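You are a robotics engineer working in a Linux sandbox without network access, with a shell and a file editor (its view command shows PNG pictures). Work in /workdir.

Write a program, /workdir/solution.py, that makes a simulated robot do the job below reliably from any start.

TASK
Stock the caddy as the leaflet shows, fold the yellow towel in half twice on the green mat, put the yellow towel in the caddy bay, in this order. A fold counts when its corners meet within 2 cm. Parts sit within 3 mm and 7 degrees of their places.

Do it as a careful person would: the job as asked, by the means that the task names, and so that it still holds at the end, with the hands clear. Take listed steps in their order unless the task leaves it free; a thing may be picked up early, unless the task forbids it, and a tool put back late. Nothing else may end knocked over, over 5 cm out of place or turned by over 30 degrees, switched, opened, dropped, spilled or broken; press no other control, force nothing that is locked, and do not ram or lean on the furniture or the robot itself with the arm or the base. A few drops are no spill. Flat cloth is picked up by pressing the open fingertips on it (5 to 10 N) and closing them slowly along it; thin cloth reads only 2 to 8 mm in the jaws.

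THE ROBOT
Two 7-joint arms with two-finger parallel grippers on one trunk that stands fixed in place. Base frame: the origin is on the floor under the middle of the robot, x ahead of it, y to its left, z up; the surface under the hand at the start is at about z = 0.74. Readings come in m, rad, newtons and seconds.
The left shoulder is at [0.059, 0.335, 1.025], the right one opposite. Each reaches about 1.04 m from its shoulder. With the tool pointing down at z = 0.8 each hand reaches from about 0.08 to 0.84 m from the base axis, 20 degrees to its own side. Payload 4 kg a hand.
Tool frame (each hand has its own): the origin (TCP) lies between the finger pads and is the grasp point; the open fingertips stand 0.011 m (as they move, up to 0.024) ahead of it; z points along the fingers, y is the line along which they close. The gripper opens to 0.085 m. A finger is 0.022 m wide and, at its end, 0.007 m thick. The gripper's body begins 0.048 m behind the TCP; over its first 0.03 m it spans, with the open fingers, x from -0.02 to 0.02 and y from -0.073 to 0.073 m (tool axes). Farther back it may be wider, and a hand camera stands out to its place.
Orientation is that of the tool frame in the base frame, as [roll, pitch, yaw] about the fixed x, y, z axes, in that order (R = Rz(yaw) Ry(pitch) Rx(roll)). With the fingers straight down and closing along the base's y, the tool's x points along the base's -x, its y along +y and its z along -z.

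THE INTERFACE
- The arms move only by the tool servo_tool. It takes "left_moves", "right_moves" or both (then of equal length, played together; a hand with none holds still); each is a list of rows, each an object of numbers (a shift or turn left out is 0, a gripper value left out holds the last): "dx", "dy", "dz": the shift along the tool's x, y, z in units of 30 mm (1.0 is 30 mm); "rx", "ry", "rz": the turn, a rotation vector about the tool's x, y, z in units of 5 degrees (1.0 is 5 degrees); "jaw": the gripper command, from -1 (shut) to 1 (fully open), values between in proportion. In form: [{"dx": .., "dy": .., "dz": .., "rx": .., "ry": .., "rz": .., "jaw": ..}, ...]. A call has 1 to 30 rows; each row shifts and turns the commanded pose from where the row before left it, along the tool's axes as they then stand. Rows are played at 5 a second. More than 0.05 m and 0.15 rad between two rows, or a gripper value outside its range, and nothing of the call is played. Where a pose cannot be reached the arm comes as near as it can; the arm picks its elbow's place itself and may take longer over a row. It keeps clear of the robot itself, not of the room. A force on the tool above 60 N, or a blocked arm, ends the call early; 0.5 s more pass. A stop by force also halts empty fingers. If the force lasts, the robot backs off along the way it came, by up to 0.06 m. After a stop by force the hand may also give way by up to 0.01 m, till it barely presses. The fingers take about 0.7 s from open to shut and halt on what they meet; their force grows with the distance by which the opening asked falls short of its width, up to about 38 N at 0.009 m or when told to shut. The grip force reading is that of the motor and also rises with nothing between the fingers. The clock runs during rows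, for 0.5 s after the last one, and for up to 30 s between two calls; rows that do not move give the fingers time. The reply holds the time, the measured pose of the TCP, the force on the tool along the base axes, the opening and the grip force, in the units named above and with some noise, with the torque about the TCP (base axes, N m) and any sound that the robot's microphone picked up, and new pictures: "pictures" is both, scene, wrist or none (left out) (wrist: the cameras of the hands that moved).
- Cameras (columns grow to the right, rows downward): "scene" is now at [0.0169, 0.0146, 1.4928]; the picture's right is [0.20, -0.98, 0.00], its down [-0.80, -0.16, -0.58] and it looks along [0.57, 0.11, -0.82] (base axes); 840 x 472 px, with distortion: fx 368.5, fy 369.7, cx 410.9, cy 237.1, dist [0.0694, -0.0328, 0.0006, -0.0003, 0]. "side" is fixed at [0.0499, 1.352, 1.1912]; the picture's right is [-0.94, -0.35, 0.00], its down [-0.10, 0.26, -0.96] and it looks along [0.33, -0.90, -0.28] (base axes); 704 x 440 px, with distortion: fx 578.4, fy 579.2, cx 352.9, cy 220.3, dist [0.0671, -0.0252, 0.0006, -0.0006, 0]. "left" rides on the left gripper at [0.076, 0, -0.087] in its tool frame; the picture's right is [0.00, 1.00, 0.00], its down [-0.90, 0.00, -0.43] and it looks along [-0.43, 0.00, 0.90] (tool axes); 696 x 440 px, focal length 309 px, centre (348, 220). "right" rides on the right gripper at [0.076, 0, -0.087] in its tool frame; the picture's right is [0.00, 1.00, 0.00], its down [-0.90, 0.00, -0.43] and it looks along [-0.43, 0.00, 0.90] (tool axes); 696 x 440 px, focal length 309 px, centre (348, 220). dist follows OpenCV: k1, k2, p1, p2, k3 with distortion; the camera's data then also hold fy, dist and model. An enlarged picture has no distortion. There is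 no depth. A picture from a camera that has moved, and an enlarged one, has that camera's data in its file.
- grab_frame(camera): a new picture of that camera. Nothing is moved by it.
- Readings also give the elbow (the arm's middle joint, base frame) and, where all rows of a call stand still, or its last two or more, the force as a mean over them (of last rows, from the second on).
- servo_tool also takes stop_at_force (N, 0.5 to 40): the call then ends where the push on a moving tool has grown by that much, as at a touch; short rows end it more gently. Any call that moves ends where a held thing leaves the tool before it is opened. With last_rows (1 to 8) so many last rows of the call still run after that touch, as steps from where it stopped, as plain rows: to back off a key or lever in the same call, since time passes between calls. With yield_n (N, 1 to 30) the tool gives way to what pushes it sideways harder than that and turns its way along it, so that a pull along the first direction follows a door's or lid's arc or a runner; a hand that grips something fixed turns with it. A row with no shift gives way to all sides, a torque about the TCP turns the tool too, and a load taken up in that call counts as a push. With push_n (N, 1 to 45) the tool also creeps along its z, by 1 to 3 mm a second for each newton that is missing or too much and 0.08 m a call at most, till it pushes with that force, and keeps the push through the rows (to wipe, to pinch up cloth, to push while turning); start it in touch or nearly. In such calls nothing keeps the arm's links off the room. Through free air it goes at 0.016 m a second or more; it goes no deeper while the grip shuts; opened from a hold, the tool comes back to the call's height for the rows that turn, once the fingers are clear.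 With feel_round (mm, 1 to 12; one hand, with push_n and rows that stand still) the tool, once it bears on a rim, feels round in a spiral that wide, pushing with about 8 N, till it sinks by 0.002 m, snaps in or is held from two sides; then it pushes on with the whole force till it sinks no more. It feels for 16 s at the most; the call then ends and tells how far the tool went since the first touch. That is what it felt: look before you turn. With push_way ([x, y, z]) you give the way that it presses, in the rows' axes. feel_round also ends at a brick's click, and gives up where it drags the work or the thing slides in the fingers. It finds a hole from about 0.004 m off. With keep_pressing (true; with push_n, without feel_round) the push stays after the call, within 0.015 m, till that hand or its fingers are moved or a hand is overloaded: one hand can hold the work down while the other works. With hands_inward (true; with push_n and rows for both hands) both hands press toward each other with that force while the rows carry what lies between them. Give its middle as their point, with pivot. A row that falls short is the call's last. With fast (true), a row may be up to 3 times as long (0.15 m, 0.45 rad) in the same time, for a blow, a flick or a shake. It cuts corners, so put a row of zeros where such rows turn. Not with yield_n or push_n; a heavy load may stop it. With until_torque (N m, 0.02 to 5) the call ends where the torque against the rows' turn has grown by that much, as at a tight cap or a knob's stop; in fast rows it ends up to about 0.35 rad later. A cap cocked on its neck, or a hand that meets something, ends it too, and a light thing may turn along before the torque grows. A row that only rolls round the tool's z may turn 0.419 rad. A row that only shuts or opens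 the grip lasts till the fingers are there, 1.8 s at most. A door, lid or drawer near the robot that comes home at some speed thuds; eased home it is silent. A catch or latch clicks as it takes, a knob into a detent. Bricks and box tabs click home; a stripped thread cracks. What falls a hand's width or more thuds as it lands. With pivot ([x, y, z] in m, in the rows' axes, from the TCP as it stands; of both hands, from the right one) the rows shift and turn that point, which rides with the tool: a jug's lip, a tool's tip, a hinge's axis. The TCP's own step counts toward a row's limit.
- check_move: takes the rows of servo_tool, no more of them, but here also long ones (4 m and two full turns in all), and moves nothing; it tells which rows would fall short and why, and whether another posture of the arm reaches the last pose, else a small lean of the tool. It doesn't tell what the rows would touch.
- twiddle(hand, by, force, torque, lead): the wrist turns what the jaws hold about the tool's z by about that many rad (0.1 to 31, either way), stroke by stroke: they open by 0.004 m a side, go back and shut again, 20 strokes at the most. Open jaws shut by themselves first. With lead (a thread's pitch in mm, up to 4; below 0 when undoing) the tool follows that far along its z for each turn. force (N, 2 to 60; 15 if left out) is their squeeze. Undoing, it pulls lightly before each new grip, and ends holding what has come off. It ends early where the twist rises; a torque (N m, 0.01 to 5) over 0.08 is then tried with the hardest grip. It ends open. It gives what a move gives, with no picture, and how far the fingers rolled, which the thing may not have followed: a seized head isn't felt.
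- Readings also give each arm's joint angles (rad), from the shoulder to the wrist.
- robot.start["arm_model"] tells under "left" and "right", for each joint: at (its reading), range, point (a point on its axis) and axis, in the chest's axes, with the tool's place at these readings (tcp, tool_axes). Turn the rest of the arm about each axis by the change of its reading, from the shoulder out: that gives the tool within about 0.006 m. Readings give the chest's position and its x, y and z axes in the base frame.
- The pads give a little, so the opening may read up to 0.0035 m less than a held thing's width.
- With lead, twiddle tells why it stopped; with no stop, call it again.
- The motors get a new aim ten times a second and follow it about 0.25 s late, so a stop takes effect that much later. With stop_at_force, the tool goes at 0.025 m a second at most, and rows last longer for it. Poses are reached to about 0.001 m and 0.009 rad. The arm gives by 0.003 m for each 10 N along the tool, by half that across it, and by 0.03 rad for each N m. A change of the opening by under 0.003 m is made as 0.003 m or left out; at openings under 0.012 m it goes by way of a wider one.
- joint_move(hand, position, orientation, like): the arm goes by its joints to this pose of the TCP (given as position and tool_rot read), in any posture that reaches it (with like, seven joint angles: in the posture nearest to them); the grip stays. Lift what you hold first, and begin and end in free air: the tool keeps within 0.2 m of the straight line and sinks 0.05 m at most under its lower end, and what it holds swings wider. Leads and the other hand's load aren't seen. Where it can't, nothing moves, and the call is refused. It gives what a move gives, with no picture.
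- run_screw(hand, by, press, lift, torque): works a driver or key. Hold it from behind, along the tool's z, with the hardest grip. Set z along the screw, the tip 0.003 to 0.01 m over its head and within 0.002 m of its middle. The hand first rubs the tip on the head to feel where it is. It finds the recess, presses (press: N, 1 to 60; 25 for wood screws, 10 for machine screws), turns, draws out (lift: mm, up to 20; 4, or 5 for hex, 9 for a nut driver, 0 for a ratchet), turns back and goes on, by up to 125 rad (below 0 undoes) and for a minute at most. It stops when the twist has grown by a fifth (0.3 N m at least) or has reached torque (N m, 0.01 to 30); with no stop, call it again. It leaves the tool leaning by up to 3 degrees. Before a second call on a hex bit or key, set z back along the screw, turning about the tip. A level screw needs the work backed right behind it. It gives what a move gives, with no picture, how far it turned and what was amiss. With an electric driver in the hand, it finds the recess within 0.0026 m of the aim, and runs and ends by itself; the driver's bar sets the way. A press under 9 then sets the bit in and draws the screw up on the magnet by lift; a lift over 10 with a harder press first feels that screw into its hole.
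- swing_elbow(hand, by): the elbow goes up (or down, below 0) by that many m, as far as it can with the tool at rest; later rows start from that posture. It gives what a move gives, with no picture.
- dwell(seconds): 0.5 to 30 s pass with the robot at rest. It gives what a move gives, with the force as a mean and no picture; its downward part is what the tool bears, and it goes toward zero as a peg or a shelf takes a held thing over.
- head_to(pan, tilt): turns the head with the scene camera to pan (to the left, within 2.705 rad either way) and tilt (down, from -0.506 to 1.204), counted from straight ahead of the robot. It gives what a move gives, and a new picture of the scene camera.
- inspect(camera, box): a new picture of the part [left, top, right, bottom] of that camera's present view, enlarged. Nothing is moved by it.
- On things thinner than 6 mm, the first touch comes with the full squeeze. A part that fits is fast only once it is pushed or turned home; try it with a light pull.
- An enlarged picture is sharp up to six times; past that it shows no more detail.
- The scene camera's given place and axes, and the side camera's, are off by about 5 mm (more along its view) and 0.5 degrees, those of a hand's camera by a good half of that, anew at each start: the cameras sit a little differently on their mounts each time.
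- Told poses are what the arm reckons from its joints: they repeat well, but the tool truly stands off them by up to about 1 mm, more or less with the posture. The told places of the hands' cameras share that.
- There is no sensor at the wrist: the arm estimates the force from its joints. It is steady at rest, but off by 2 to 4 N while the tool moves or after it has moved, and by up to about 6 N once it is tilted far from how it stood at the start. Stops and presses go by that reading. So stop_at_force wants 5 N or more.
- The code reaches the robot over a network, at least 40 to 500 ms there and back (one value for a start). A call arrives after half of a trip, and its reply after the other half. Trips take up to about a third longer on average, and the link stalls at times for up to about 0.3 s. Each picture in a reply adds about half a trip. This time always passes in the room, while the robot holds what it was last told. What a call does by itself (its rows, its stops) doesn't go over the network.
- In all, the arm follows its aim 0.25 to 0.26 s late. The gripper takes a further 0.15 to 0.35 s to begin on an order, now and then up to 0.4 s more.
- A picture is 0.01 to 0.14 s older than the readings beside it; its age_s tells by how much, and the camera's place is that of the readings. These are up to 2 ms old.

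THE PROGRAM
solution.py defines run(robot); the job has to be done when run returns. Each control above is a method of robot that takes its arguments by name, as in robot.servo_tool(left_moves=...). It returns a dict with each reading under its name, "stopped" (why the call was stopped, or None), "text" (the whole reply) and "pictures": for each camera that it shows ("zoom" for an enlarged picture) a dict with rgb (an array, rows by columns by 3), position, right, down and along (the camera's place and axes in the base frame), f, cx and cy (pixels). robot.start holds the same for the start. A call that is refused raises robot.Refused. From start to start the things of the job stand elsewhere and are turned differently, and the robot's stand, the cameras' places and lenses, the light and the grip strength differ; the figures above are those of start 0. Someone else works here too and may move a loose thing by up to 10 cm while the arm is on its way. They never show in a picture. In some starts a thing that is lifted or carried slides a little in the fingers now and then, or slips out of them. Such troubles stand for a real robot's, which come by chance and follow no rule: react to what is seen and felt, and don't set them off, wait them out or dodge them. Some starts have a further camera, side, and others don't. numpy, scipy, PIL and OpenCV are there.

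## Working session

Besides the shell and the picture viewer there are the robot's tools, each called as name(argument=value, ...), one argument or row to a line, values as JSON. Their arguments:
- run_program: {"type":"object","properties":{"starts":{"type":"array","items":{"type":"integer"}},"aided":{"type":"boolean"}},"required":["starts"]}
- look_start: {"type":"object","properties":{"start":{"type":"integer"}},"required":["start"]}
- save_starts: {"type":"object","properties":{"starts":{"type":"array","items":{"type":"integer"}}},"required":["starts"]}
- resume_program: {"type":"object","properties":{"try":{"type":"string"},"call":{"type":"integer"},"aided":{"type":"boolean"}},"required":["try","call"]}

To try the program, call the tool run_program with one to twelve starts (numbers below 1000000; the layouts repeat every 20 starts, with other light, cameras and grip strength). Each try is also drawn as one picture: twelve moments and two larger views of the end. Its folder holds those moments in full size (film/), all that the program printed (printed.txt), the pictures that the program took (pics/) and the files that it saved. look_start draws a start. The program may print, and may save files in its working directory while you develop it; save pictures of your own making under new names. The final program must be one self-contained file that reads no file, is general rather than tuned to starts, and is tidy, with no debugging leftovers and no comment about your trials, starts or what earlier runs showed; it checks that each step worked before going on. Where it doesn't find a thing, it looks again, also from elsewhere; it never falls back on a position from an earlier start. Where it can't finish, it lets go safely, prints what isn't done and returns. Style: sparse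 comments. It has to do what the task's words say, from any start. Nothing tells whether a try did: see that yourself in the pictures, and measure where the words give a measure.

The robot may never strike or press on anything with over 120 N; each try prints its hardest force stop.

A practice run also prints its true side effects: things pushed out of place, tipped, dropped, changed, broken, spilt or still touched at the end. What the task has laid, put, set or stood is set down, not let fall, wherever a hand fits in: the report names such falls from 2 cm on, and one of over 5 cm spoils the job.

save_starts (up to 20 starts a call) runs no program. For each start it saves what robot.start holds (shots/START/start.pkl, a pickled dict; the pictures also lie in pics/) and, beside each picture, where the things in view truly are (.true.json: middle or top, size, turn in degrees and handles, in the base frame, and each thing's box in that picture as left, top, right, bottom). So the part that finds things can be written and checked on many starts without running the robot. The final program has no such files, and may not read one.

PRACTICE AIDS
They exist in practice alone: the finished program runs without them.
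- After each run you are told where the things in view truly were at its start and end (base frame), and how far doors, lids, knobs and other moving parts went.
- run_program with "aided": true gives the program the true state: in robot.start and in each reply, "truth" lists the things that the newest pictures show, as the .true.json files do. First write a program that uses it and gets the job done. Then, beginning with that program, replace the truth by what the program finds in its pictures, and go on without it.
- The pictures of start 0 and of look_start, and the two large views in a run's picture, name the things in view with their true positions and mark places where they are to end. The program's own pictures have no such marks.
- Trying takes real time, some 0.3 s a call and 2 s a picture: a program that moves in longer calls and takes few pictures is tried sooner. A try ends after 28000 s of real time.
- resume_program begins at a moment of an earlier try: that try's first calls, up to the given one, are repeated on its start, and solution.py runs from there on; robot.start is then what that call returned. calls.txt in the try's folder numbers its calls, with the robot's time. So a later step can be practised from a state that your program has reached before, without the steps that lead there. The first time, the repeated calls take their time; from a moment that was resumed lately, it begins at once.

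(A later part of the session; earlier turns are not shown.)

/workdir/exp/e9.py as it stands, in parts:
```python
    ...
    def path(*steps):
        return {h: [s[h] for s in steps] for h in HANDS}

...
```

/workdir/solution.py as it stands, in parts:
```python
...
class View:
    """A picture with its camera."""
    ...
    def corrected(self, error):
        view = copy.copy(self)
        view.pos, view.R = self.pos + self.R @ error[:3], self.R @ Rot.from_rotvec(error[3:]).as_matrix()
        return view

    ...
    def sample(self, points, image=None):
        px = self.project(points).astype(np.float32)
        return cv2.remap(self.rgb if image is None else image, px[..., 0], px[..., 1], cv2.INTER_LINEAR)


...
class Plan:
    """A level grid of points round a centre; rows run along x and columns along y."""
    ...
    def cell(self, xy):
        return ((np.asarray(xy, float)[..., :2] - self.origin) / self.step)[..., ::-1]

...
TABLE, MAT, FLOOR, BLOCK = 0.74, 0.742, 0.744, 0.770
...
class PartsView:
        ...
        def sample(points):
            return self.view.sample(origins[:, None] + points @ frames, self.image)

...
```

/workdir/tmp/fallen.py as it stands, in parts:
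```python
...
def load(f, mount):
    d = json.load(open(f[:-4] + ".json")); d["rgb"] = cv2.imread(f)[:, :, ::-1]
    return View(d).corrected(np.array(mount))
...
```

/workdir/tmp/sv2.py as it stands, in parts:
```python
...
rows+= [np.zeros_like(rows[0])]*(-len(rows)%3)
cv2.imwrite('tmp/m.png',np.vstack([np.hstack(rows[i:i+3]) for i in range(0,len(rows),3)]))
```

```bash
cd /workdir; cat src/job.py; cat exp/dbg.py; cat exp/b2.py
```

```text
class Job(Stocker, Folder):
    def prepare(self):
        for view in self.scene_views():
            self.mat, match = find_mat(view)
            if match > 0.45:
                break
        else:
            raise Unfinished("the mat was not found")
        self.find_caddy()
        guess = self.caddy
        for hand in HANDS:
            self.calibrate(hand)
        # The head's camera is off by as much at the mat as at the caddy.
        error = (self.caddy - guess)[:2]
        self.mat = self.mat + error * (norm(error) < 0.025)
        log("cal", [self.mount[h].round(5).tolist() for h in HANDS], self.caddy.round(4).tolist(), self.mat.round(4).tolist())

    def check_stock(self):
        missing = set(range(len(LEAFLET))) - set(self.sight_caddy("right"))
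        if missing:
            raise Unfinished("no longer seen in the caddy: " + ", ".join(LEAFLET[i].name for i in missing))

    def let_go_of_all(self):
        if self.in_hand:
            self.put_back()
        elif self.caddy is not None:
            self.recover()


def run(robot):
    job = Job(robot)
    steps = [(job.prepare, "finding the things"), (job.stock, "stocking the caddy"), (job.fold, "folding the towel and putting it in the bay"), (job.check_stock, "the last check")]
    try:
        while steps:
            steps[0][0]()
            steps.pop(0)
            log("STEP", job.state["clock"])
        print("Done: the caddy is stocked and the folded towel lies in its bay.")
    except (Unfinished, robot.Refused) as reason:
        print("Not done: %s (%s)." % (", ".join(name for _, name in steps), reason))
        log("UNFINISHED", reason)
        with contextlib.suppress(Unfinished, Lost, robot.Refused):
            job.let_go_of_all()
    report(job)


def log(*a):
    import re
    with open("log.txt", "a") as f:
        print(re.sub(r"np.float64\(([^)]*)\)", r"\1", " ".join(map(str, a))).split("; the commanded")[0], file=f)


def thing(b, name):
    for t in b.state.get("truth", []):
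        if t["name"] == name:
            return t


def towel(b):
    return thing(b, "yellow towel")


def mm(v):
    return np.round(np.asarray(v, float) * 1000).astype(int).tolist()


def show(b, tag="", hands=HANDS):
    s = b.state
    log(tag, "t", s["clock"], (s.get("stopped") or "")[:70])
    for h in hands:
        y, l = yaw_lean(b.rot(h))
        log("   ", h, mm(s[h + "_position"]), "yaw %.0f lean %.0f" % (np.degrees(y), np.degrees(norm(l))), "F", s[h + "_force"], "w", s[h + "_gripper_width"], "g", s[h + "_grasp_force"])
    t = towel(b)
    if t:
        log("    towel", mm(t["own_corners"]), t["lies_open"], t["top_z"])


def snap(b, name, reply, cam):
    cv2.imwrite(name + ".jpg", reply["pictures"][cam]["rgb"][:, :, ::-1])


STARTS = {0: [0.508, 0.193, 1.005], 1: [0.45, 0.095, 1.029], 2: [0.453, 0.084, 1.061], 3: [0.452, 0.084, 1.046], 4: [0.527, 0.132, 0.983], 5: [0.376, 0.025, 1.019], 6: [0.446, 0.108, 1.071], 7: [0.416, 0.197, 1.076], 8: [0.447, 0.108, 1.051], 9: [0.376, 0.011, 0.992], 10: [0.437, 0.143, 1.067], 11: [0.449, 0.097, 1.047], 12: [0.454, 0.074, 1.091], 13: [0.52, 0.159, 1.017], 14: [0.455, 0.068, 1.055], 15: [0.451, 0.093, 1.083], 16: [0.514, 0.176, 1.03], 17: [0.505, 0.2, 1.036], 18: [0.375, 0.033, 1.035], 19: [0.449, 0.097, 1.035]}


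def which(robot):
    return min(STARTS, key=lambda k: norm(np.subtract(STARTS[k], robot.start["left_position"])))


def drawing(name, v, c, marks=()):
    im = v.sample(c.plan.points)[:, :, ::-1].copy()
    for p in marks:
        cv2.circle(im, tuple(map(int, c.plan.cell(p))), 5, (255, 0, 0), 2)
    im = im[::-1, ::-1].copy()
    n = c.plan.n - 1
    for i, q in c.tips():
        p = (n - c.plan.cell(c.rim[i])).astype(int)
        cv2.circle(im, tuple(map(int, p)), 3, (0, 0, 255), 1)
        cv2.putText(im, '%d' % (q * 100), (int(p[0]) + 4, int(p[1])), 0, 0.45, (255, 255, 255), 1)
    im = im[50:-50, 50:-50].copy()
    cv2.putText(im, '%.2f' % (c.area / .09), (320, 16), 0, 0.6, (255, 255, 255), 2)
    cv2.imwrite(name + ".jpg", im)


_note = Body.note


def note(self, reply):
    for line in reply.get("text", "").split("\n"):
        if not line.startswith(("clock", "left_", "right_", "chest", "head", "left joints", "right joints", "taken")) and "times; it has" not in line and "stops so far" not in line and line:
            log("      >", reply.get("clock"), line[:260])
    return _note(self, reply)


Body.note = note


def report(b):
    ts = b.state.get("truth", [])
    c = thing(b, "tractor caddy")
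    if c:
        pose = np.r_[c["centre"][:2], np.radians(c["yaw"] + 90)]
        for t in ts:
            if "foot_top_z" in t and t is not c:
                d = local(pose, np.array(t["centre"][:2])) - HOLES[:, :2]
                i = np.argmin(np.linalg.norm(d, axis=1))
                log("TRUE", t["name"][:12], i, mm(d[i]), t["foot_top_z"][0], t["tilt"], t["yaw"] if "spark" in t["name"] else "")


ROUNDS = 40


def nearest_corner(b, p):
    t = towel(b)
    if not t:
        return None
    d = np.array(t["own_corners"])[:, :len(p)] - p
    i = int(np.argmin(np.linalg.norm(d, axis=1)))
    return i, mm(d[i])


def hanging(b):
    b.note(b.robot.grab_frame(camera="scene"))
    t = towel(b)
    if t:
        log("   hanging", mm(np.array(t["own_corners"]) - [0, 0, MAT]))


def aims(b, grips):
    t = towel(b)
    if t:
        c = np.array(t["own_corners"])[:, :2]
        log("   aims", {h: [(mm((p - g.xy - g.w / 2 * g.closing) @ g.closing), mm((p - g.xy) @ left_of(g.closing))) for p in c] for h, g in grips.items()}, [(round(g.yaw, 2), g.side) for g in grips.values()])


def gaps(b, tag, way, side, fresh=False):
    if fresh:
        b.note(b.robot.grab_frame(camera="scene"))
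    t = towel(b)
    if not t:
        return log("   gaps", tag, "no truth")
    c = np.array(t["own_corners"])
    d = np.linalg.norm(c[:, None] - c, axis=-1)
    q = np.c_[c[:, :2] @ way, c[:, :2] @ side, c[:, 2] - MAT]
    if d.max() < 0.1:
        o = getattr(b, "order", None) or np.argsort(q[:, 2])
        log("   gaps", tag, "max", mm(d.max()), "xy", mm(np.linalg.norm(q[:, None, :2] - q[:, :2], axis=-1).max()), [mm(q[i] - q[o[1]] * [1, 1, 0]) for i in o])
    else:
        pairs = min((((0, 1), (2, 3)), ((0, 3), (1, 2))), key=lambda p: d[p[0]] + d[p[1]])
        pairs = [sorted(p, key=lambda i: q[i, 2]) for p in sorted(pairs, key=lambda p: -q[p[0], 1])]
        log("   gaps", tag, [((int(i), int(j)), mm(q[j] - q[i])) for i, j in pairs])


def zoom(b, h, name, box=(98, 60, 598, 380)):
    r = b.note(b.robot.inspect(camera=h, box=list(box)))
    cv2.imwrite(name + ".jpg", r["pictures"]["zoom"]["rgb"][:, :, ::-1])


def corner_zoom(b, cloth, name=None, way=(1, 1)):
    import pickle
    px = b.view.project(at(cloth.farthest(unit(way)) - 0.025 * np.array(way), MAT + 0.005))
    x, y = int(np.clip(px[0], 60, 630)), int(np.clip(px[1], 40, 400))
    r = b.note(b.robot.inspect(camera="left", box=[x - 58, y - 37, x + 58, y + 37]))
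    v = View(r["pictures"]["zoom"]).corrected(b.mount["left"])
    name = name or "cz%02d" % b.round
    pickle.dump((r["pictures"]["zoom"], b.mount["left"], towel(b) and towel(b)["own_corners"]), open(name + ".pkl", "wb"))
    cv2.imwrite(name + ".jpg", v.rgb[:, :, ::-1])


def true_gap(b, folds):
    c = np.array(towel(b)["own_corners"])[:, :2]
    d = np.linalg.norm(c[:, None] - c, axis=-1)
    return d.max() if folds == 2 else min(max(d[0, 1], d[2, 3]), max(d[0, 3], d[1, 2]))


def state(b, tag, cloth=None):
    """Per true corner: where it is, how far it is drawn in from the outline's ideal corner, and its height."""
    cloth = cloth or b.survey_towel(b.mat)
    t = towel(b)
    quad, (short, stray) = cloth.quad(), cloth.flaws()
    out = []
    for k in np.argsort([wrap(bearing(q - cloth.centre)) for q in quad]):
        q = quad[k]
        name = "nf"[int(q[0] > cloth.centre[0])] + "rl"[int(q[1] > cloth.centre[1])]
        if t:
            c = np.array(t["own_corners"])
            i = np.argmin(np.linalg.norm(c[:, :2] - q, axis=1))
            out.append("%s%d r%d z%d s%d" % (name, i, mm(norm(c[i, :2] - q)), mm(c[i, 2] - MAT), mm(min(short[k], 1))))
    log("  *", tag, "%.2f" % (cloth.area / AREA), mm(cloth.box()), "stray", mm(stray), " | ".join(out))
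    return cloth


def corner_pics(b, tag, cloth):
    ims = []
    for q in sorted(cloth.quad(), key=lambda q: wrap(bearing(q - cloth.centre))):
        px = b.view.project(at(q + 0.02 * unit(cloth.centre - q), MAT))
        x, y = int(np.clip(px[0], 60, 630)), int(np.clip(px[1], 40, 400))
        ims.append(cv2.resize(b.robot.inspect(camera="left", box=[x - 58, y - 37, x + 58, y + 37])["pictures"]["zoom"]["rgb"][:, :, ::-1], (420, 268), interpolation=cv2.INTER_AREA))
    cv2.imwrite(tag + ".jpg", np.hstack(ims))


LIMIT = 520


def progress(b, cloth):
    short, stray = cloth.flaws()
    t = towel(b) or {"lies_open": None, "own_corners": [0]}
    log("===", b.round, b.state["clock"], "folds", b.folds, "area %.2f" % (cloth.area / AREA), "box", mm(cloth.box()), "short", mm(np.minimum(short, 1)), "stray", mm(stray), t["lies_open"], mm(t["own_corners"]))
    drawing("it%02d" % b.round, b.view, cloth)
    if cloth.area > 0.9 * AREA:
        state(b, "", cloth)
    if b.folds:
        gaps(b, "now", Y, X)
    return b.round and b.state["clock"] > LIMIT + 80 * b.folds


def layer_picture(b, view, whole, top):
    a = view.sample(whole.plan.points)[:, :, ::-1].copy()
    for c, colour in ((whole, (0, 0, 255)), (top, (255, 0, 0))):
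        if c and c.found:
            for p in c.rim:
                cv2.circle(a, tuple(map(int, whole.plan.cell(p))), 1, colour, -1)
    b.shots = getattr(b, "shots", 0) + 1
    cv2.imwrite("ly%02d_%02d.jpg" % (b.round, b.shots), a[::-1, ::-1])


V = dict(w=0.044, renip=0.034, shift=0.003)


def layer_order(b, cloth):
    t = towel(b)
    if t:
        c = np.array(t["own_corners"])[:, :2]
        a_, b_, c_, d_ = facing(cloth.quad(), Y)
        b.order = [int(np.argmin(np.linalg.norm(c - q, axis=1))) for q in (b_, a_, d_, c_)]
        log("   order", b.order)


def halves(b, far, out):
    along, t = left_of(out), towel(b)
    p = b.fingertips("left")[:2]
    if t:
        log("   halves true", sorted(mm((np.array(t["own_corners"])[:, :2] - p) @ along)))
    cloth = b.close_look("left", far, 0.2)
    if cloth.found:
        rim = cloth.rim[(cloth.rim - far) @ out > -0.04]
        log("   halves left cam", mm(np.percentile((rim - p) @ along, (0, 100))) if len(rim) else None)


def fallen_truth(b):
    return [(t["name"][:8], mm(t["centre"]), t["tilt"], t["yaw"]) for t in b.state.get("truth", []) if "foot_top_z" in t and t.get("tilt", 0) > 10]


def keep(b, name, box=None):
    import pickle
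    r = b.note(b.robot.inspect(camera="left", box=[int(v) for v in box]) if box is not None else b.robot.grab_frame(camera="left"))
    pic = r["pictures"]["zoom" if box is not None else "left"]
    cv2.imwrite(name + ".jpg", pic["rgb"][:, :, ::-1], [1, 95])
    pickle.dump(({k: v for k, v in pic.items() if k != "rgb"}, b.mount["left"], towel(b) and towel(b)["own_corners"], getattr(b, "order", None), b.fingertips("left"), b.rot("left")), open(name + ".pkl", "wb"))
    return View(pic).corrected(b.mount["left"])


def before_lift(b, out, along):
    v = keep(b, "zh%02d_4" % b.round)
    gaps(b, "both", out, along)
    t, p = towel(b), b.fingertips("left")[:2]
    if t and getattr(b, "order", None):
        log("   lengths", mm((np.array(t["own_corners"])[b.order, :2] - p) @ along))
    for s in (1, -1):
        x, y = np.clip(v.project(at(p + s * (b.depth - 0.03) * along, MAT)), (105, 66), (696 - 105, 440 - 66))
        keep(b, "zh%02d_e%d" % (b.round, s > 0), (x - 104, y - 66, x + 104, y + 66))


LIMIT = 700
_in_bay, _posts, _put, _run, _quartered = Folder.lies_in_bay, Bench.posts, Stocker.put, run, Folder.is_quartered


def lies_in_bay(self, cloth):
    ok = _in_bay(self, cloth)
    log("VERDICT", ok, self.state["clock"])
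    return ok and self.state["clock"] > 560


def is_quartered(self, cloth, limit):
    ok = _quartered(self, cloth, limit)
    log("QUARTERED", ok, limit)
    return ok and (limit > 0.018 or self.state["clock"] > 480)


def posts(self):
    keep, self.stocked = self.stocked, list(range(8))
    out = _posts(self)
    self.stocked = keep
    return out


def run(robot):
    if int(robot.start["left_position"][0] * 10000 + 0.5) % 2:
        V.update(w=0.05, renip=0.028)
    Job.stock = Job.check_stock = lambda self: None
    Job.posts, Job.lies_in_bay, Job.is_quartered = posts, lies_in_bay, is_quartered
    _run(robot)
```

```bash
cd /workdir; sed -n 225,405p src/towel.py
```

```text
            step = dict(zip(("dx", "dy", "dz"), self.rot(h).T @ at(shift, 0) / 5 / 0.03))
            rows[h] = [{"jaw": self.jaw[h]}] * 4 + [dict(step, jaw=2 * w / MAX_OPEN - 1) for w in np.linspace(grip.w, to, 6)[1:]]
        self.play(rows, push_n=6 if any(grip.tilt for grip in grips.values()) else force)
        log("   down", [round(1000 * (self.fingertips(h)[2] - MAT), 1) for h in grips], [round(self.force(h)[2], 1) for h in grips], [grips[h].side for h in grips])

    def nip(self, grips):
        self.go({h: [(self.pos(h) + z / 1000 * UP, None, 0.0) for z in (1, 1.5, 2, 2.5, 3, 3.5, 4, 6, 12, 20, 28)] for h in grips})
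        self.check_hold(grips)

    def check_hold(self, grips):
        log("   pinched", [self.width(h) for h in grips])
        if not all(map(self.holds_cloth, grips)):
            self.go({h: [(self.pos(h) - 0.02 * UP,)] for h in grips}, speed=0.1)
            self.let_go({h: -grip.closing for h, grip in grips.items()}, 0.02, 0.03)
            raise Lost

    def pinch(self, grips):
        self.land(grips)
        self.gather(grips)
        self.nip(grips)

    def pinch_tips(self, grips, peel=False):
        self.hover(grips)
        for h, grip in grips.items():
            close = self.layers(h, self.look(h), grip.tip + 0.02 * grip.inward)[1] if peel else self.close_look(h, grip.tip, 0.1)
            found = [xy for xy in (close.farthest(-grip.inward, grip.tip, reach) for reach in (0.02, 0.05)) if xy is not None]
            if not found:
                log("NO TIP")
                self.let_go_at.append(grip.tip)
                raise Lost
            grip.xy = foot(close, grip, found[-1 if peel else 0])
        self.pinch(grips)

    def rise(self, hands):
        self.go({h: [self.leaning(h, at(self.pos(h)[:2] + k * np.sign(SHOULDER[h][1]) * Y, max(self.pos(h)[2], z))) for k, z in ((0.015, 0.88), (0.06, 0.96))] for h in hands})

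    def let_go(self, ways, w, sweep, rise=True):
        """Opens toward each hand's way and strokes on along it, so that the pinched ridge lies down flat."""
        start = {h: self.pos(h) for h in ways}
        self.go({h: [(start[h] + at(way * w * k / 4, 0), None, w * k / 2) for k in (1, 2)] + [(None,)] * 2 for h, way in ways.items()})
        self.go({h: [self.leaning(h, start[h] + at(way * (w / 2 + k * sweep), z)) for k, z in ((1, 0), (1.3, 0.05))] for h, way in ways.items()}, speed=0.06)
        self.let_go_at = [p[:2] for p in start.values()]
        if rise:
            self.rise(ways)

    def shake_out(self, cloth, on_top, way=None):
        """Hangs the towel from one outlying point and draws it down across the mat, which leaves a corner at its tail."""
        tips = sorted(cloth.tips(), key=lambda t: -0.05 * t[1] - norm(cloth.rim[t[0]] - cloth.centre) - self.dice.normal(0, 0.01))
        tips = tips if way is None else [(np.argmax(cloth.rim @ way), 1.0)] + tips
        posts = self.posts()
        for i, _ in tips:
            grips = tip_grips(cloth, i, cloth.inward(i), 1.2, on_top, "left", posts)
            if grips:
                break
        else:
            raise Unfinished("the towel is out of reach")
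        grip = min(grips, key=lambda g: g.cost)
        drawing("it%02d" % self.round, self.view, cloth, [grip.tip])
        if grip.tip[1] < self.mat[1] - 0.17:
            self.park("right")
        self.pinch_tips({"left": grip})
        self.trail("left")

    def trail(self, hand):
        """Lifts what this hand holds and draws it down across the mat."""
        way, end = (unit((0.6, 0.8)), self.mat + (0.1, 0.186)) if hand == "left" else (-X, self.mat - (0.19, 0.06))
        posts, now = self.posts(), self.fingertips(hand)
        lift = [posture(hand, now, max(height, now[2] - MAT), yaw_lean(self.rot(hand))[0], posts) for height in (0.15, 0.4)]
        yaw = bearing(way) + np.pi / 2 if hand == "left" else -np.pi / 2
        path = [posture(hand, end - back * way, height, yaw, posts) for back, height in ((0.42, 0.46), (0.42, 0.42), (0.06, 0.07), (0, 0.01))]
        self.go({hand: lift + path[:1]})
        self.go({hand: path[1:]}, speed=0.12)
        self.let_go({hand: way}, 0.03, 0.02)

    def fetch(self, cloth):
        """Brings the towel back to the mat by a pinch in its midst."""
        spots, posts = cloth.plan.points[cloth.depth > 0.4 * cloth.depth.max()][::60, :2], self.posts()
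        for xy in sorted(spots, key=lambda xy: norm(xy - cloth.centre) + self.dice.normal(0, 0.01)):
            ways = [way for closing in (X, Y) for way in Grip(xy - BITE / 2 * closing, closing, BITE).ways("left", posts)]
            if ways:
                grips = {"left": min(ways, key=lambda way: way.cost)}
                self.park("right")
                self.hover(grips)
                self.pinch(grips)
                return self.trail("left")
        raise Unfinished("the towel is out of reach")

    def pair_grips(self, cloth, i, j, on_top):
        """The best grips at these two points of the outline and the way to lay the towel out from them, with their cost."""
        best = (np.inf, None, None)
        for ends, way in (((i, j), X), ((j, i), -X)):
            swing = wrap(np.pi / 2 - bearing(cloth.rim[ends[0]] - cloth.rim[ends[1]]))
            if abs(swing) < 2.0:
                closing = left_of(cloth.rim[j] - cloth.rim[i])
                grips, cost = best_pair(*(tip_grips(cloth, k, closing, 1.6, on_top(k), h, self.posts(), swing) for h, k in zip(HANDS, ends)))
                best = min(best, (0.04 * cost + 0.005 * abs(swing) + 0.025 * (way[0] < 0), grips, way), key=lambda b: b[0])
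        return best

    def choose_pair(self, cloth):
        """Grips at two points that likely lie on one edge of the towel, the way to lay it, and whether these are its corners."""
        like = dict(cloth.tips())
        pairs = [(i, j) for i in like for j in like if i != j]
        for i in [i for i in like if like[i] > 0.2]:
            after, before = cloth.legs(i)
            pairs += [(i, after), (before, i)]
        options = []
        for i, j in pairs:
            d, stray, q = norm(cloth.rim[i] - cloth.rim[j]), cloth.stray(i, j), [like.get(k, 0.0) for k in (i, j)]
            stale = sum(norm(cloth.rim[k] - xy) < 0.07 for k in (i, j) for xy in self.let_go_at)
            if d > 0.11 and (j - i) % len(cloth.rim) < len(cloth.rim) / 2:
                score = 0.12 * sum(np.sqrt(q)) + 0.5 * min(d, 0.62 - d) - (2 - 1.5 * np.sqrt(min(q))) * stray - 0.06 * stale
                score -= 3 * max(0, 0.285 - d) * (cloth.area > 0.62 * AREA)
                options.append((score + self.dice.normal(0, 0.002 * min(self.flips, 12)), i, j, cloth.area > 0.7 * AREA and 0.275 < d < 0.335 and stray < 0.015))

        def layered(k):
            return cloth.area < 0.6 * AREA and like.get(k, 0) > 0.2 and min(norm(cloth.rim[e] - cloth.rim[k]) for e in cloth.legs(k)) > 0.12

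        best = (0.09, None, None, False)
        for score, i, j, clean in sorted(options)[::-1]:
            if score > best[0]:
                cost, grips, way = self.pair_grips(cloth, i, j, layered)
                best = max(best, (score - cost, grips, way, clean), key=lambda b: b[0])
        log("   best %.3f" % best[0], best[2:])
        return best[1:]

    def lay_out(self, bar, way=X, length=None, drop=0.305):
        """Lays whatever hangs from the hands down along way."""
        x = self.mat[0]
        start, end = (max(x - 0.25, 0.28), min(x + 0.14, 0.77)) if way[0] > 0 else (min(x + 0.21, 0.83), x - 0.135)
        self.laid, self.ironed = way, []
        bar.go((bar.middle, 0.36), length=length, strict=False)
        bar.lay(np.array([end, self.mat[1] - 0.01]), way, drop, abs(end - start) - drop + 0.02, 0.006, np.pi / 2, 0.11, False)
        self.let_go({h: way for h in HANDS}, 0.016, 0.03)

    def spread(self, cloth, grips, way, taut, peel):
        self.pinch_tips(grips, peel)
        bar = Bar(self)
        extent = np.abs((cloth.rim - grips["left"].tip) @ left_of(unit(grips["left"].tip - grips["right"].tip))).max()
        bar.go((bar.middle, 0.16), (bar.middle, 0.36), length=bar.length - 0.004, speed=0.15)
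        if not taut:
            bar.go((np.array([max(self.mat[0] - 0.19, 0.3), self.mat[1]]), 0.37), angle=np.pi / 2, speed=0.15)
            bar.go((bar.middle, 0.37), length=0.44, stop_at_force=5)
            log("   taut", mm(bar.length))
        if cloth.area < 0.85 * AREA:
            extent = SIDES[int(not 0.298 < bar.length < 0.325)]
        self.lay_out(bar, way, bar.length - 0.006 * (not taut), np.clip(extent - 0.02, 0.278, 0.305))

    def iron(self, hand, grip):
        """One fingertip holds the cloth while the other strokes outward over the rim, which turns over whatever is folded in there."""
        pose = lambda w, height: grip.heeled(w, height, -0.0006)
        self.make_room(hand)
        if not self.fly(hand, *pose(0.012, 0.05), 0.012):
            raise Lost
        self.move(hand, *pose(0.012, 0.004), speed=0.08)
        self.go({hand: [(*pose(w, 0.004), w) for w in np.r_[[0.012] * 3, np.linspace(0.012, grip.w, 9)]] + [(None,)] * 2}, push_n=6)
        log("   ironed", hand, round(1000 * (self.pos(hand)[2] - tip(grip.w) - MAT), 1), round(self.force(hand)[2], 1), grip.side)
        above = self.pos(hand) + 0.05 * UP
        if self.move(hand, above, speed=0.1)["stopped"]:
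            self.move(hand, above, speed=0.1)

    def smooth(self, cloth):
        """Irons out the corners where the outline stays short of them; False if there is nothing left to try."""
        posts, done = self.posts(), []
        for lack, xy, out in cloth.lacks(self.laid):
            xy = cloth.lane(xy, out) if (0.009 if (xy - cloth.centre) @ self.laid > 0 else 0.016) < lack < 0.045 else None
            tried = [before for p, before in self.ironed if xy is not None and norm(p - xy) < 0.06]
            if xy is None or tried and lack > tried[-1] - 0.004 or len(tried) > 1:
                continue
            ways = [(way.cost + 0.1 * (h == "right"), h, way) for h in HANDS for way in Grip(xy + 0.026 * out, -out, 0.082).ways(h, posts) if abs(way.side) < 0.5]
            log("   lane", mm(lack), mm(xy - cloth.centre), out.round(1), len(ways), len(tried))
            if ways and (xy + 0.026 * out)[0] > self.mat[0] - MAT_HALF[0]:
                _, hand, way = min(ways, key=lambda w: w[0])
                self.iron(hand, way)
                done.append((xy, lack))
        self.ironed += done
        return bool(done)

    def flatten(self, cloth, folded):
        """One step toward a flat towel; a folded one is opened by the top layer at its open edge, which lies to the left."""
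        self.flips += 1
        if folded == 2:
```

```bash
cd /workdir; cat src/cloth.py; ls runs/103_start*/zh*_4.jpg; nproc
```

```text
MAT_HALF = np.array([0.22, 0.21])
SIDES = np.array([0.298, 0.326])
AREA = 0.295 * 0.32


def left_of(v):
    return np.array([-v[1], v[0]])


def find_mat(view):
    """The middle of the green mat, and how well it matches."""
    plan = Plan((0.55, 0.2), 0.55, 0.004, MAT)
    rg, _, light = chroma(view.sample(plan.points), 0.6)
    green = np.clip((0.1 - rg) / 0.08, 0, 1) * (light > 15)
    offset = np.abs(Plan((0, 0), 0.26, plan.step, 0).points[..., :2]) - MAT_HALF
    inner, outer = ((offset.max(-1) // 0.03 == k).astype(np.float32) for k in (-1, 0))
    score = cv2.filter2D(green, -1, inner / inner.sum() - outer / outer.sum(), borderType=cv2.BORDER_CONSTANT)
    return plan.points.reshape(-1, 3)[score.argmax(), :2], float(score.max())


def mat_colour(view, mat, like=None):
    """The mat's colour in this picture; like is its colour in a picture that showed all of it."""
    rg, gb, light = chroma(view.sample(Plan(mat, 0.19, 0.004, MAT).points), 0.5)
    seen = np.stack([rg, gb], -1)[light > 15]
    green = seen[seen[:, 0] < np.percentile(seen[:, 0], 10) + 0.06] if like is None else seen[(np.abs(seen - like) < (0.13, 0.25)).all(1)]
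    return np.median(green, 0) if like is None or len(green) > 100 else like


def yellow(view, plan, mat, green, within):
    rgb = view.sample(plan.points)
    rg, gb, _ = chroma(rgb)
    rg, gb = rg - green[0], gb - green[1]
    on_mat = (np.abs(plan.points[..., :2] - mat) < MAT_HALF - 0.015).all(-1)
    mask = (gb > 0.42) & (rg > 0.12) & (rg < 0.65) | on_mat & (rg > 0.18) & (gb > 0.15)
    # The towel's shadow has its hue too, but little of its glow.
    glow = cv2.GaussianBlur(rgb[..., 0].astype(np.float32) - rgb[..., 2], (0, 0), 1.0)
    mask &= glow > 0.25 * np.median(glow[mask]) if mask.any() else False
    return ndimage.binary_fill_holes(largest(closed(opened(mask, 2), 2) & within))


def seams(rgb):
    """How strongly a thin line or a sharp step shows at each pixel."""
    light = np.log(rgb[..., :2].astype(np.float32).mean(-1) + 8)
    grid, best = np.mgrid[-14:15, -14:15].T, 0
    for angle in np.arange(16) * np.pi / 16:
        u, v = grid @ heading(angle) / 7, grid @ left_of(heading(angle)) / 1.4
        bell = np.exp(-(u * u + v * v) / 2)
        line, step = (cv2.filter2D(light, -1, k / np.abs(k).sum()) for k in (bell * (v * v - np.average(v * v, weights=bell)), bell * v))
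        best = np.maximum(best, np.hypot(1.3 * line, 0.7 * step))
    return best


def top_layer(view, cloth):
    """The largest part of the cloth that no edge of a layer crosses."""
    strength = view.sample(cloth.plan.points, seams(view.rgb))
    strength /= np.median(strength[cloth.depth > min(0.004, cloth.depth.max() / 2)])
    labels, _ = ndimage.label(strength > 2)
    free = cloth.mask & ~np.isin(labels, labels[strength > 3.5])
    return Cloth(grown(largest(grown(free, -10)), 15), cloth.plan)


class Cloth:
    """The outline of a mask on a level plan, anticlockwise in steps of 2 mm."""

    def __init__(self, mask, plan):
        self.mask, self.plan = mask, plan
        self.area = self.mask.sum() * plan.step ** 2
        self.found = self.area > 0.0006
        if not self.found:
            return
        self.depth = ndimage.distance_transform_edt(self.mask) * plan.step
        rim = ndimage.gaussian_filter1d(plan.xy(outline(self.mask)), 1.5, axis=0, mode="wrap")
        if np.sum(rim[:, 0] * np.roll(rim[:, 1], -1) - rim[:, 1] * np.roll(rim[:, 0], -1)) < 0:
            rim = rim[::-1]
        run = np.r_[0, np.cumsum(np.linalg.norm(np.diff(rim, axis=0), axis=1))]
        self.rim = np.c_[tuple(np.interp(np.arange(0, run[-1], 0.002), run, c) for c in rim.T)]
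        self.centre = plan.points[self.mask][:, :2].mean(0)

    def inside(self, xy):
        c = self.plan.cell(xy)
        return ndimage.map_coordinates(self.depth, [c[..., 1], c[..., 0]], order=1)

    def bend(self, k):
        """The left turn of the outline at each point, between chords of k points."""
        a, b = self.rim - np.roll(self.rim, k, 0), np.roll(self.rim, -k, 0) - self.rim
        return np.arctan2(a[:, 0] * b[:, 1] - a[:, 1] * b[:, 0], (a * b).sum(1))

    def tips(self):
        """Points that stick out: index on the outline, and how much each is like a free corner."""
        near, mid, far = self.bend(6), self.bend(14), self.bend(30)
        both = near + mid
        peaks = np.flatnonzero((both == ndimage.maximum_filter1d(both, 21, mode="wrap")) & (both > 0.7))
        odd = ((near - 1.4) ** 2 + (mid - 1.5) ** 2 + (far - 1.55) ** 2) / 0.35 ** 2
        return [(i, float(np.exp(-odd[i] / 2))) for i in peaks]

    def inward(self, i):
        n = len(self.rim)
        return left_of(unit(self.rim[(i + 14) % n] - self.rim[i - 14]))

    def stray(self, i, j):
        """How far the outline from i on to j strays from a straight line."""
        part = np.roll(self.rim, -i, 0)[:(j - i) % len(self.rim) + 1]
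        return float(np.abs((part - part[0]) @ left_of(unit(part[-1] - part[0]))).max())

    def farthest(self, way, near=None, reach=1.0):
        """The point of the outline that lies farthest this way, within reach of near; None if there is none."""
        rim = self.rim[np.linalg.norm(self.rim - (self.centre if near is None else near), axis=1) < reach] if self.found else []
        return rim[np.argmax(rim @ way)] if len(rim) else None

    def edge_before(self, xy, inward):
        """Where a fingertip that slides inward through xy first meets the cloth."""
        along, aside = (self.rim - xy) @ inward, (self.rim - xy) @ left_of(inward)
        lane = (np.abs(aside) < 0.011) & (along > -0.04) & (along < 0.02)
        return xy + inward * (along[lane].min() if lane.any() else -0.008)

    def foothold(self, corner, closing, w):
        """The point nearest to the corner at which both fingertips rest on cloth."""
        grid = corner + np.mgrid[-0.07:0.07:0.002, -0.07:0.07:0.002].reshape(2, -1).T
        tips = np.array([s * (w / 2 + 0.003) * closing + t * left_of(closing) for s in (-1, 1) for t in (-0.007, 0.007)])
        lack = np.maximum(0.003 - self.inside(grid[:, None] + tips), 0).sum(1)
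        return grid[np.argmin(np.linalg.norm(grid - corner, axis=1) + 12 * lack)]

    def legs(self, i):
        """Where the straight stretches of the outline on both sides of point i end."""
        n = len(self.rim)
        reach = [max(k for k in range(5, min(155, n // 2), 5) if k == 5 or self.stray(*(i, (i + s * k) % n)[::s]) < 0.007) for s in (1, -1)]
        return (i + reach[0]) % n, (i - reach[1]) % n

    def quad(self):
        """The corners, anticlockwise, of the four straight lines along the middle parts of the outline's sides."""
        angle = np.radians(cv2.minAreaRect(self.rim.astype(np.float32))[2])
        ends = [np.argmax(self.rim @ heading(angle + np.pi / 4 + k * np.pi / 2)) for k in range(4)]
        lines = []
        for i, j in zip(np.roll(ends, 1), ends):
            n = max((j - i) % len(self.rim), 5)
            vx, vy, x, y = cv2.fitLine(np.roll(self.rim, -i, 0)[n // 8:n - n // 8].astype(np.float32), cv2.DIST_L1, 0, 1e-4, 1e-4).ravel()
            lines.append(np.cross((x, y, 1), (x + vx, y + vy, 1)))
        corners = np.cross(lines, np.roll(lines, -1, 0))
        return corners[:, :2] / (corners[:, 2:] + 1e-12)

    def flaws(self):
        """How far the outline stays short of each of these corners, and how far it strays from the lines at most."""
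        quad = self.quad()
        stray = max(abs(cv2.pointPolygonTest(quad.astype(np.float32), tuple(map(float, p)), True)) for p in self.rim)
        return np.linalg.norm(self.rim - quad[:, None], axis=-1).min(1), stray

    def reach(self, xy, way, lanes):
        """How far the cloth reaches this way from xy, as the median over lanes given by their shifts from xy."""
        found = []
        for shift in lanes:
            d = self.rim - xy - shift
            found += [(d @ way)[np.abs(d @ left_of(way)) < 0.002].max(initial=-1)]
        return float(np.median(found))

    def box(self):
        """The sides of the smallest rectangle round it, short one first."""
        return np.sort(cv2.minAreaRect(self.rim.astype(np.float32))[1])

    def frame(self, way):
        """The corners of the flat towel's rectangle that fits the outline best; where it could slide, it overhangs toward way."""
        base, half, best = np.radians(cv2.minAreaRect(self.rim.astype(np.float32))[2]), SIDES / 2 + 0.001, (-np.inf,)
        for angle in base + np.radians(np.add.outer((0, 90), np.arange(-10, 10.1, 0.5)).ravel()):
            axes = np.array([heading(angle), left_of(heading(angle))])
            q = self.rim @ axes.T
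            low, high = np.percentile(q, (5, 95), axis=0)
            for share in itertools.product((0, 0.5, 1), repeat=2):
                middle = low + half + np.array(share) * (high - low - 2 * half)
                off = (np.abs(q - middle) - half).max(1)
                score = np.mean(np.exp(-(off / 0.004) ** 2) - 30 * np.maximum(off - 0.003, 0)) + 0.1 * np.tanh((middle @ axes - self.centre) @ way / 0.008)
                if score > best[0]:
                    best = score, (middle + half * [(1, 1), (-1, 1), (-1, -1), (1, -1)]) @ axes
        return best[1]

    def lacks(self, way):
        """For each corner of that rectangle: how far the outline stays short of it, where, and in which direction."""
        nearest = [(corner, self.rim[np.linalg.norm(self.rim - corner, axis=1).argmin()]) for corner in self.frame(way)]
        return [(norm(corner - xy) * (self.inside(corner[None])[0] < 0.001), xy, unit(corner - xy)) for corner, xy in nearest]

    def lane(self, xy, out):
        """Where a stroke that runs out near xy crosses the outline, moved aside until it starts well within the cloth."""
        for shift in sorted(np.arange(-0.03, 0.031, 0.002), key=abs):
            start = xy + shift * left_of(out) - 0.04 * out
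            if self.inside(start - np.outer((0, 0.02), out)).min() > 0.016:
                return start + out * self.reach(start, out, np.outer(np.linspace(-0.004, 0.004, 3), left_of(out)))
runs/103_start123/zh13_4.jpg
runs/103_start124/zh04_4.jpg
runs/103_start124/zh10_4.jpg
runs/103_start125/zh10_4.jpg
runs/103_start126/zh06_4.jpg
runs/103_start126/zh10_4.jpg
runs/103_start127/zh08_4.jpg
runs/103_start127/zh14_4.jpg
runs/103_start128/zh06_4.jpg
runs/103_start128/zh12_4.jpg
runs/103_start129/zh04_4.jpg
runs/103_start130/zh13_4.jpg
runs/103_start131/zh07_4.jpg
runs/103_start131/zh15_4.jpg
runs/103_start131/zh20_4.jpg
runs/103_start133/zh15_4.jpg
runs/103_start134/zh06_4.jpg
runs/103_start134/zh13_4.jpg
runs/103_start134/zh19_4.jpg
2
```

```bash
cd /workdir; cat > tmp/ends.py <<'E'
import glob, pickle, sys, cv2, numpy as np
sys.path.insert(0,'/workdir')
import solution as S
from solution import *
ims=[]
for f in sorted(glob.glob('runs/103_start*/zh*_4.pkl')):
    row=[]
    for suffix in ('e1','e0'):
        g=f.replace('_4.pkl','_'+suffix)
        cam,mount,corners,order,tipp,rot=pickle.load(open(g+'.pkl','rb'))
        cam=dict(cam,rgb=cv2.imread(g+'.jpg')[:,:,::-1].copy())
        v=View(cam).corrected(mount)
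        c=np.array(corners)
        if order is None: order=[0,1,2,3]
        c=c[order]
        pair=c[:2] if suffix=='e1' else c[2:]
        mid=pair[:,:2].mean(0)
        plan=Plan(mid+(-0.0,-0.02),0.05,0.0005,MAT+0.004)
        im=v.sample(plan.points)[:,:,::-1].copy()
        for k,p in zip((0,1) if suffix=='e1' else (2,3),pair):
            cv2.circle(im,tuple(map(int,plan.cell(p[:2]))),3,(255,0,0) if k in (0,3) else (0,0,255),1)
        row.append(im[::-1,::-1])
    im=np.vstack(row).copy()
    L=np.round((c[:,:2]-tipp[:2])@np.array([1,0])*1000).astype(int)
    cv2.putText(im,f[14:17]+f[20:22]+' '+str(L.tolist()),(2,12),0,0.36,(255,255,255),1)
    ims.append(im)
    print(f,L,cam['rgb'].shape)
while len(ims)%7: ims.append(np.zeros_like(ims[0]))
cv2.imwrite('tmp/m.png',np.vstack([np.hstack(ims[i:i+7]) for i in range(0,len(ims),7)]))
E
python3 tmp/ends.py; sed -n 405,432p src/towel.py; grep -h -A12 "second {" runs/103_start123/log.txt | cut -c1-220 | head -30
```

```text
runs/103_start123/zh13_4.pkl [ 147  158 -154 -154] (440, 696, 3)
runs/103_start124/zh04_4.pkl [ 125  126 -129 -119] (440, 696, 3)
runs/103_start124/zh10_4.pkl [ 132  131 -152 -128] (440, 696, 3)
runs/103_start125/zh10_4.pkl [ 142  142 -144 -146] (440, 696, 3)
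runs/103_start126/zh06_4.pkl [ 122  153 -158 -158] (440, 696, 3)
runs/103_start126/zh10_4.pkl [ 126  142 -147 -137] (440, 696, 3)
runs/103_start127/zh08_4.pkl [ 124  143 -141 -127] (440, 696, 3)
runs/103_start127/zh14_4.pkl [ 124  124 -132 -132] (440, 696, 3)
runs/103_start128/zh06_4.pkl [ 124  125 -134 -132] (440, 696, 3)
runs/103_start128/zh12_4.pkl [ 145  139 -135 -111] (440, 696, 3)
runs/103_start129/zh04_4.pkl [ 126  127 -133 -130] (440, 696, 3)
runs/103_start130/zh13_4.pkl [ 142  142 -147 -135] (440, 696, 3)
runs/103_start131/zh07_4.pkl [ 122  142 -144 -137] (440, 696, 3)
runs/103_start131/zh15_4.pkl [ 141  162 -154 -141] (440, 696, 3)
runs/103_start131/zh20_4.pkl [ 143  142 -149 -148] (440, 696, 3)
runs/103_start133/zh15_4.pkl [ 136  154 -161 -136] (440, 696, 3)
runs/103_start134/zh06_4.pkl [ 138  142 -144 -143] (440, 696, 3)
runs/103_start134/zh13_4.pkl [ 120  159 -157 -152] (440, 696, 3)
runs/103_start134/zh19_4.pkl [ 129  144 -134 -134] (440, 696, 3)
        if folded == 2:
            return self.shake_out(cloth, True, X + Y)
        if folded:
            ends = (np.linalg.norm(cloth.rim - corner, axis=1).argmin() for corner in facing(cloth.quad(), Y)[:2])
            (_, grips, way), taut = self.pair_grips(cloth, *ends, lambda k: True), False
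        else:
            grips, way, taut = self.choose_pair(cloth) if self.let_go_at else (None, None, False)
        if grips:
            drawing("it%02d" % self.round, self.view, cloth, [g.tip for g in grips.values()])
            self.spread(cloth, grips, way, taut, folded)
        else:
            self.shake_out(cloth, folded or self.round and self.dice.random() < 0.4)

    def unpinch(self, hands):
        """Opens with the fingertips pressed on, which strokes the ridge flat."""
        self.play({h: [{"jaw": 2 * w / MAX_OPEN - 1} for w in (0.012, 0.012, 0.012, 0.012, 0.02, 0.028, 0.036, 0.044, 0.044, 0.044)] for h in hands}, push_n=4)
        self.go({h: [(self.pos(h) + 0.03 * UP,)] for h in hands}, speed=0.1)

    def recover(self):
        """Puts down whatever the hands still hold and lifts them clear."""
        held = [h for h in HANDS if self.holds_cloth(h)]
        if held and max(self.fingertips(h)[2] for h in held) < MAT + 0.02:
            self.unpinch(held)
        elif len(held) == 2:
            self.lay_out(Bar(self))
        elif held:
            self.make_room(held[0])
            self.trail(held[0])
   second {'w': 0.044, 'renip': 0.034, 'shift': 0.003} [(-1.31, 0.0), (-1.31, -0.45)]
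   gaps before [((0, 1), [-17, -11, 19]), ((3, 2), [-8, -3, 4])]
   down [1.7, 5.3] [5.0, 4.6] [0.0, -0.45]
   gaps gathered [((0, 1), [-18, -12, 18]), ((3, 2), [-8, -3, 2])]
   pinched line [0.0, 0.002]
   gaps both [((0, 1), [-15, -15, 18]), ((3, 2), [-10, -3, 3])]
   lengths [150, 165, -156, -159]
=== 14 549.0 folds 1 area 0.51 box [161, 326] short [9, 16, 1, 3] stray 10 0.49 [[670, 322, 743], [659, 304, 761], [356, 235, 744], [358, 245, 743]]
   gaps now [((0, 1), [-18, -11, 18]), ((3, 2), [-10, -2, 1])]
   scatter 14 top [2, -13] tips 2 tip [-8, -4]
   scatter 13 top [2, 0] tips 11 tip [-12, -9]
   down [2.9, 2.2] [7.7, 7.6] [-0.05, 0.05]
   pinched [0.0024, 0.0028]
```

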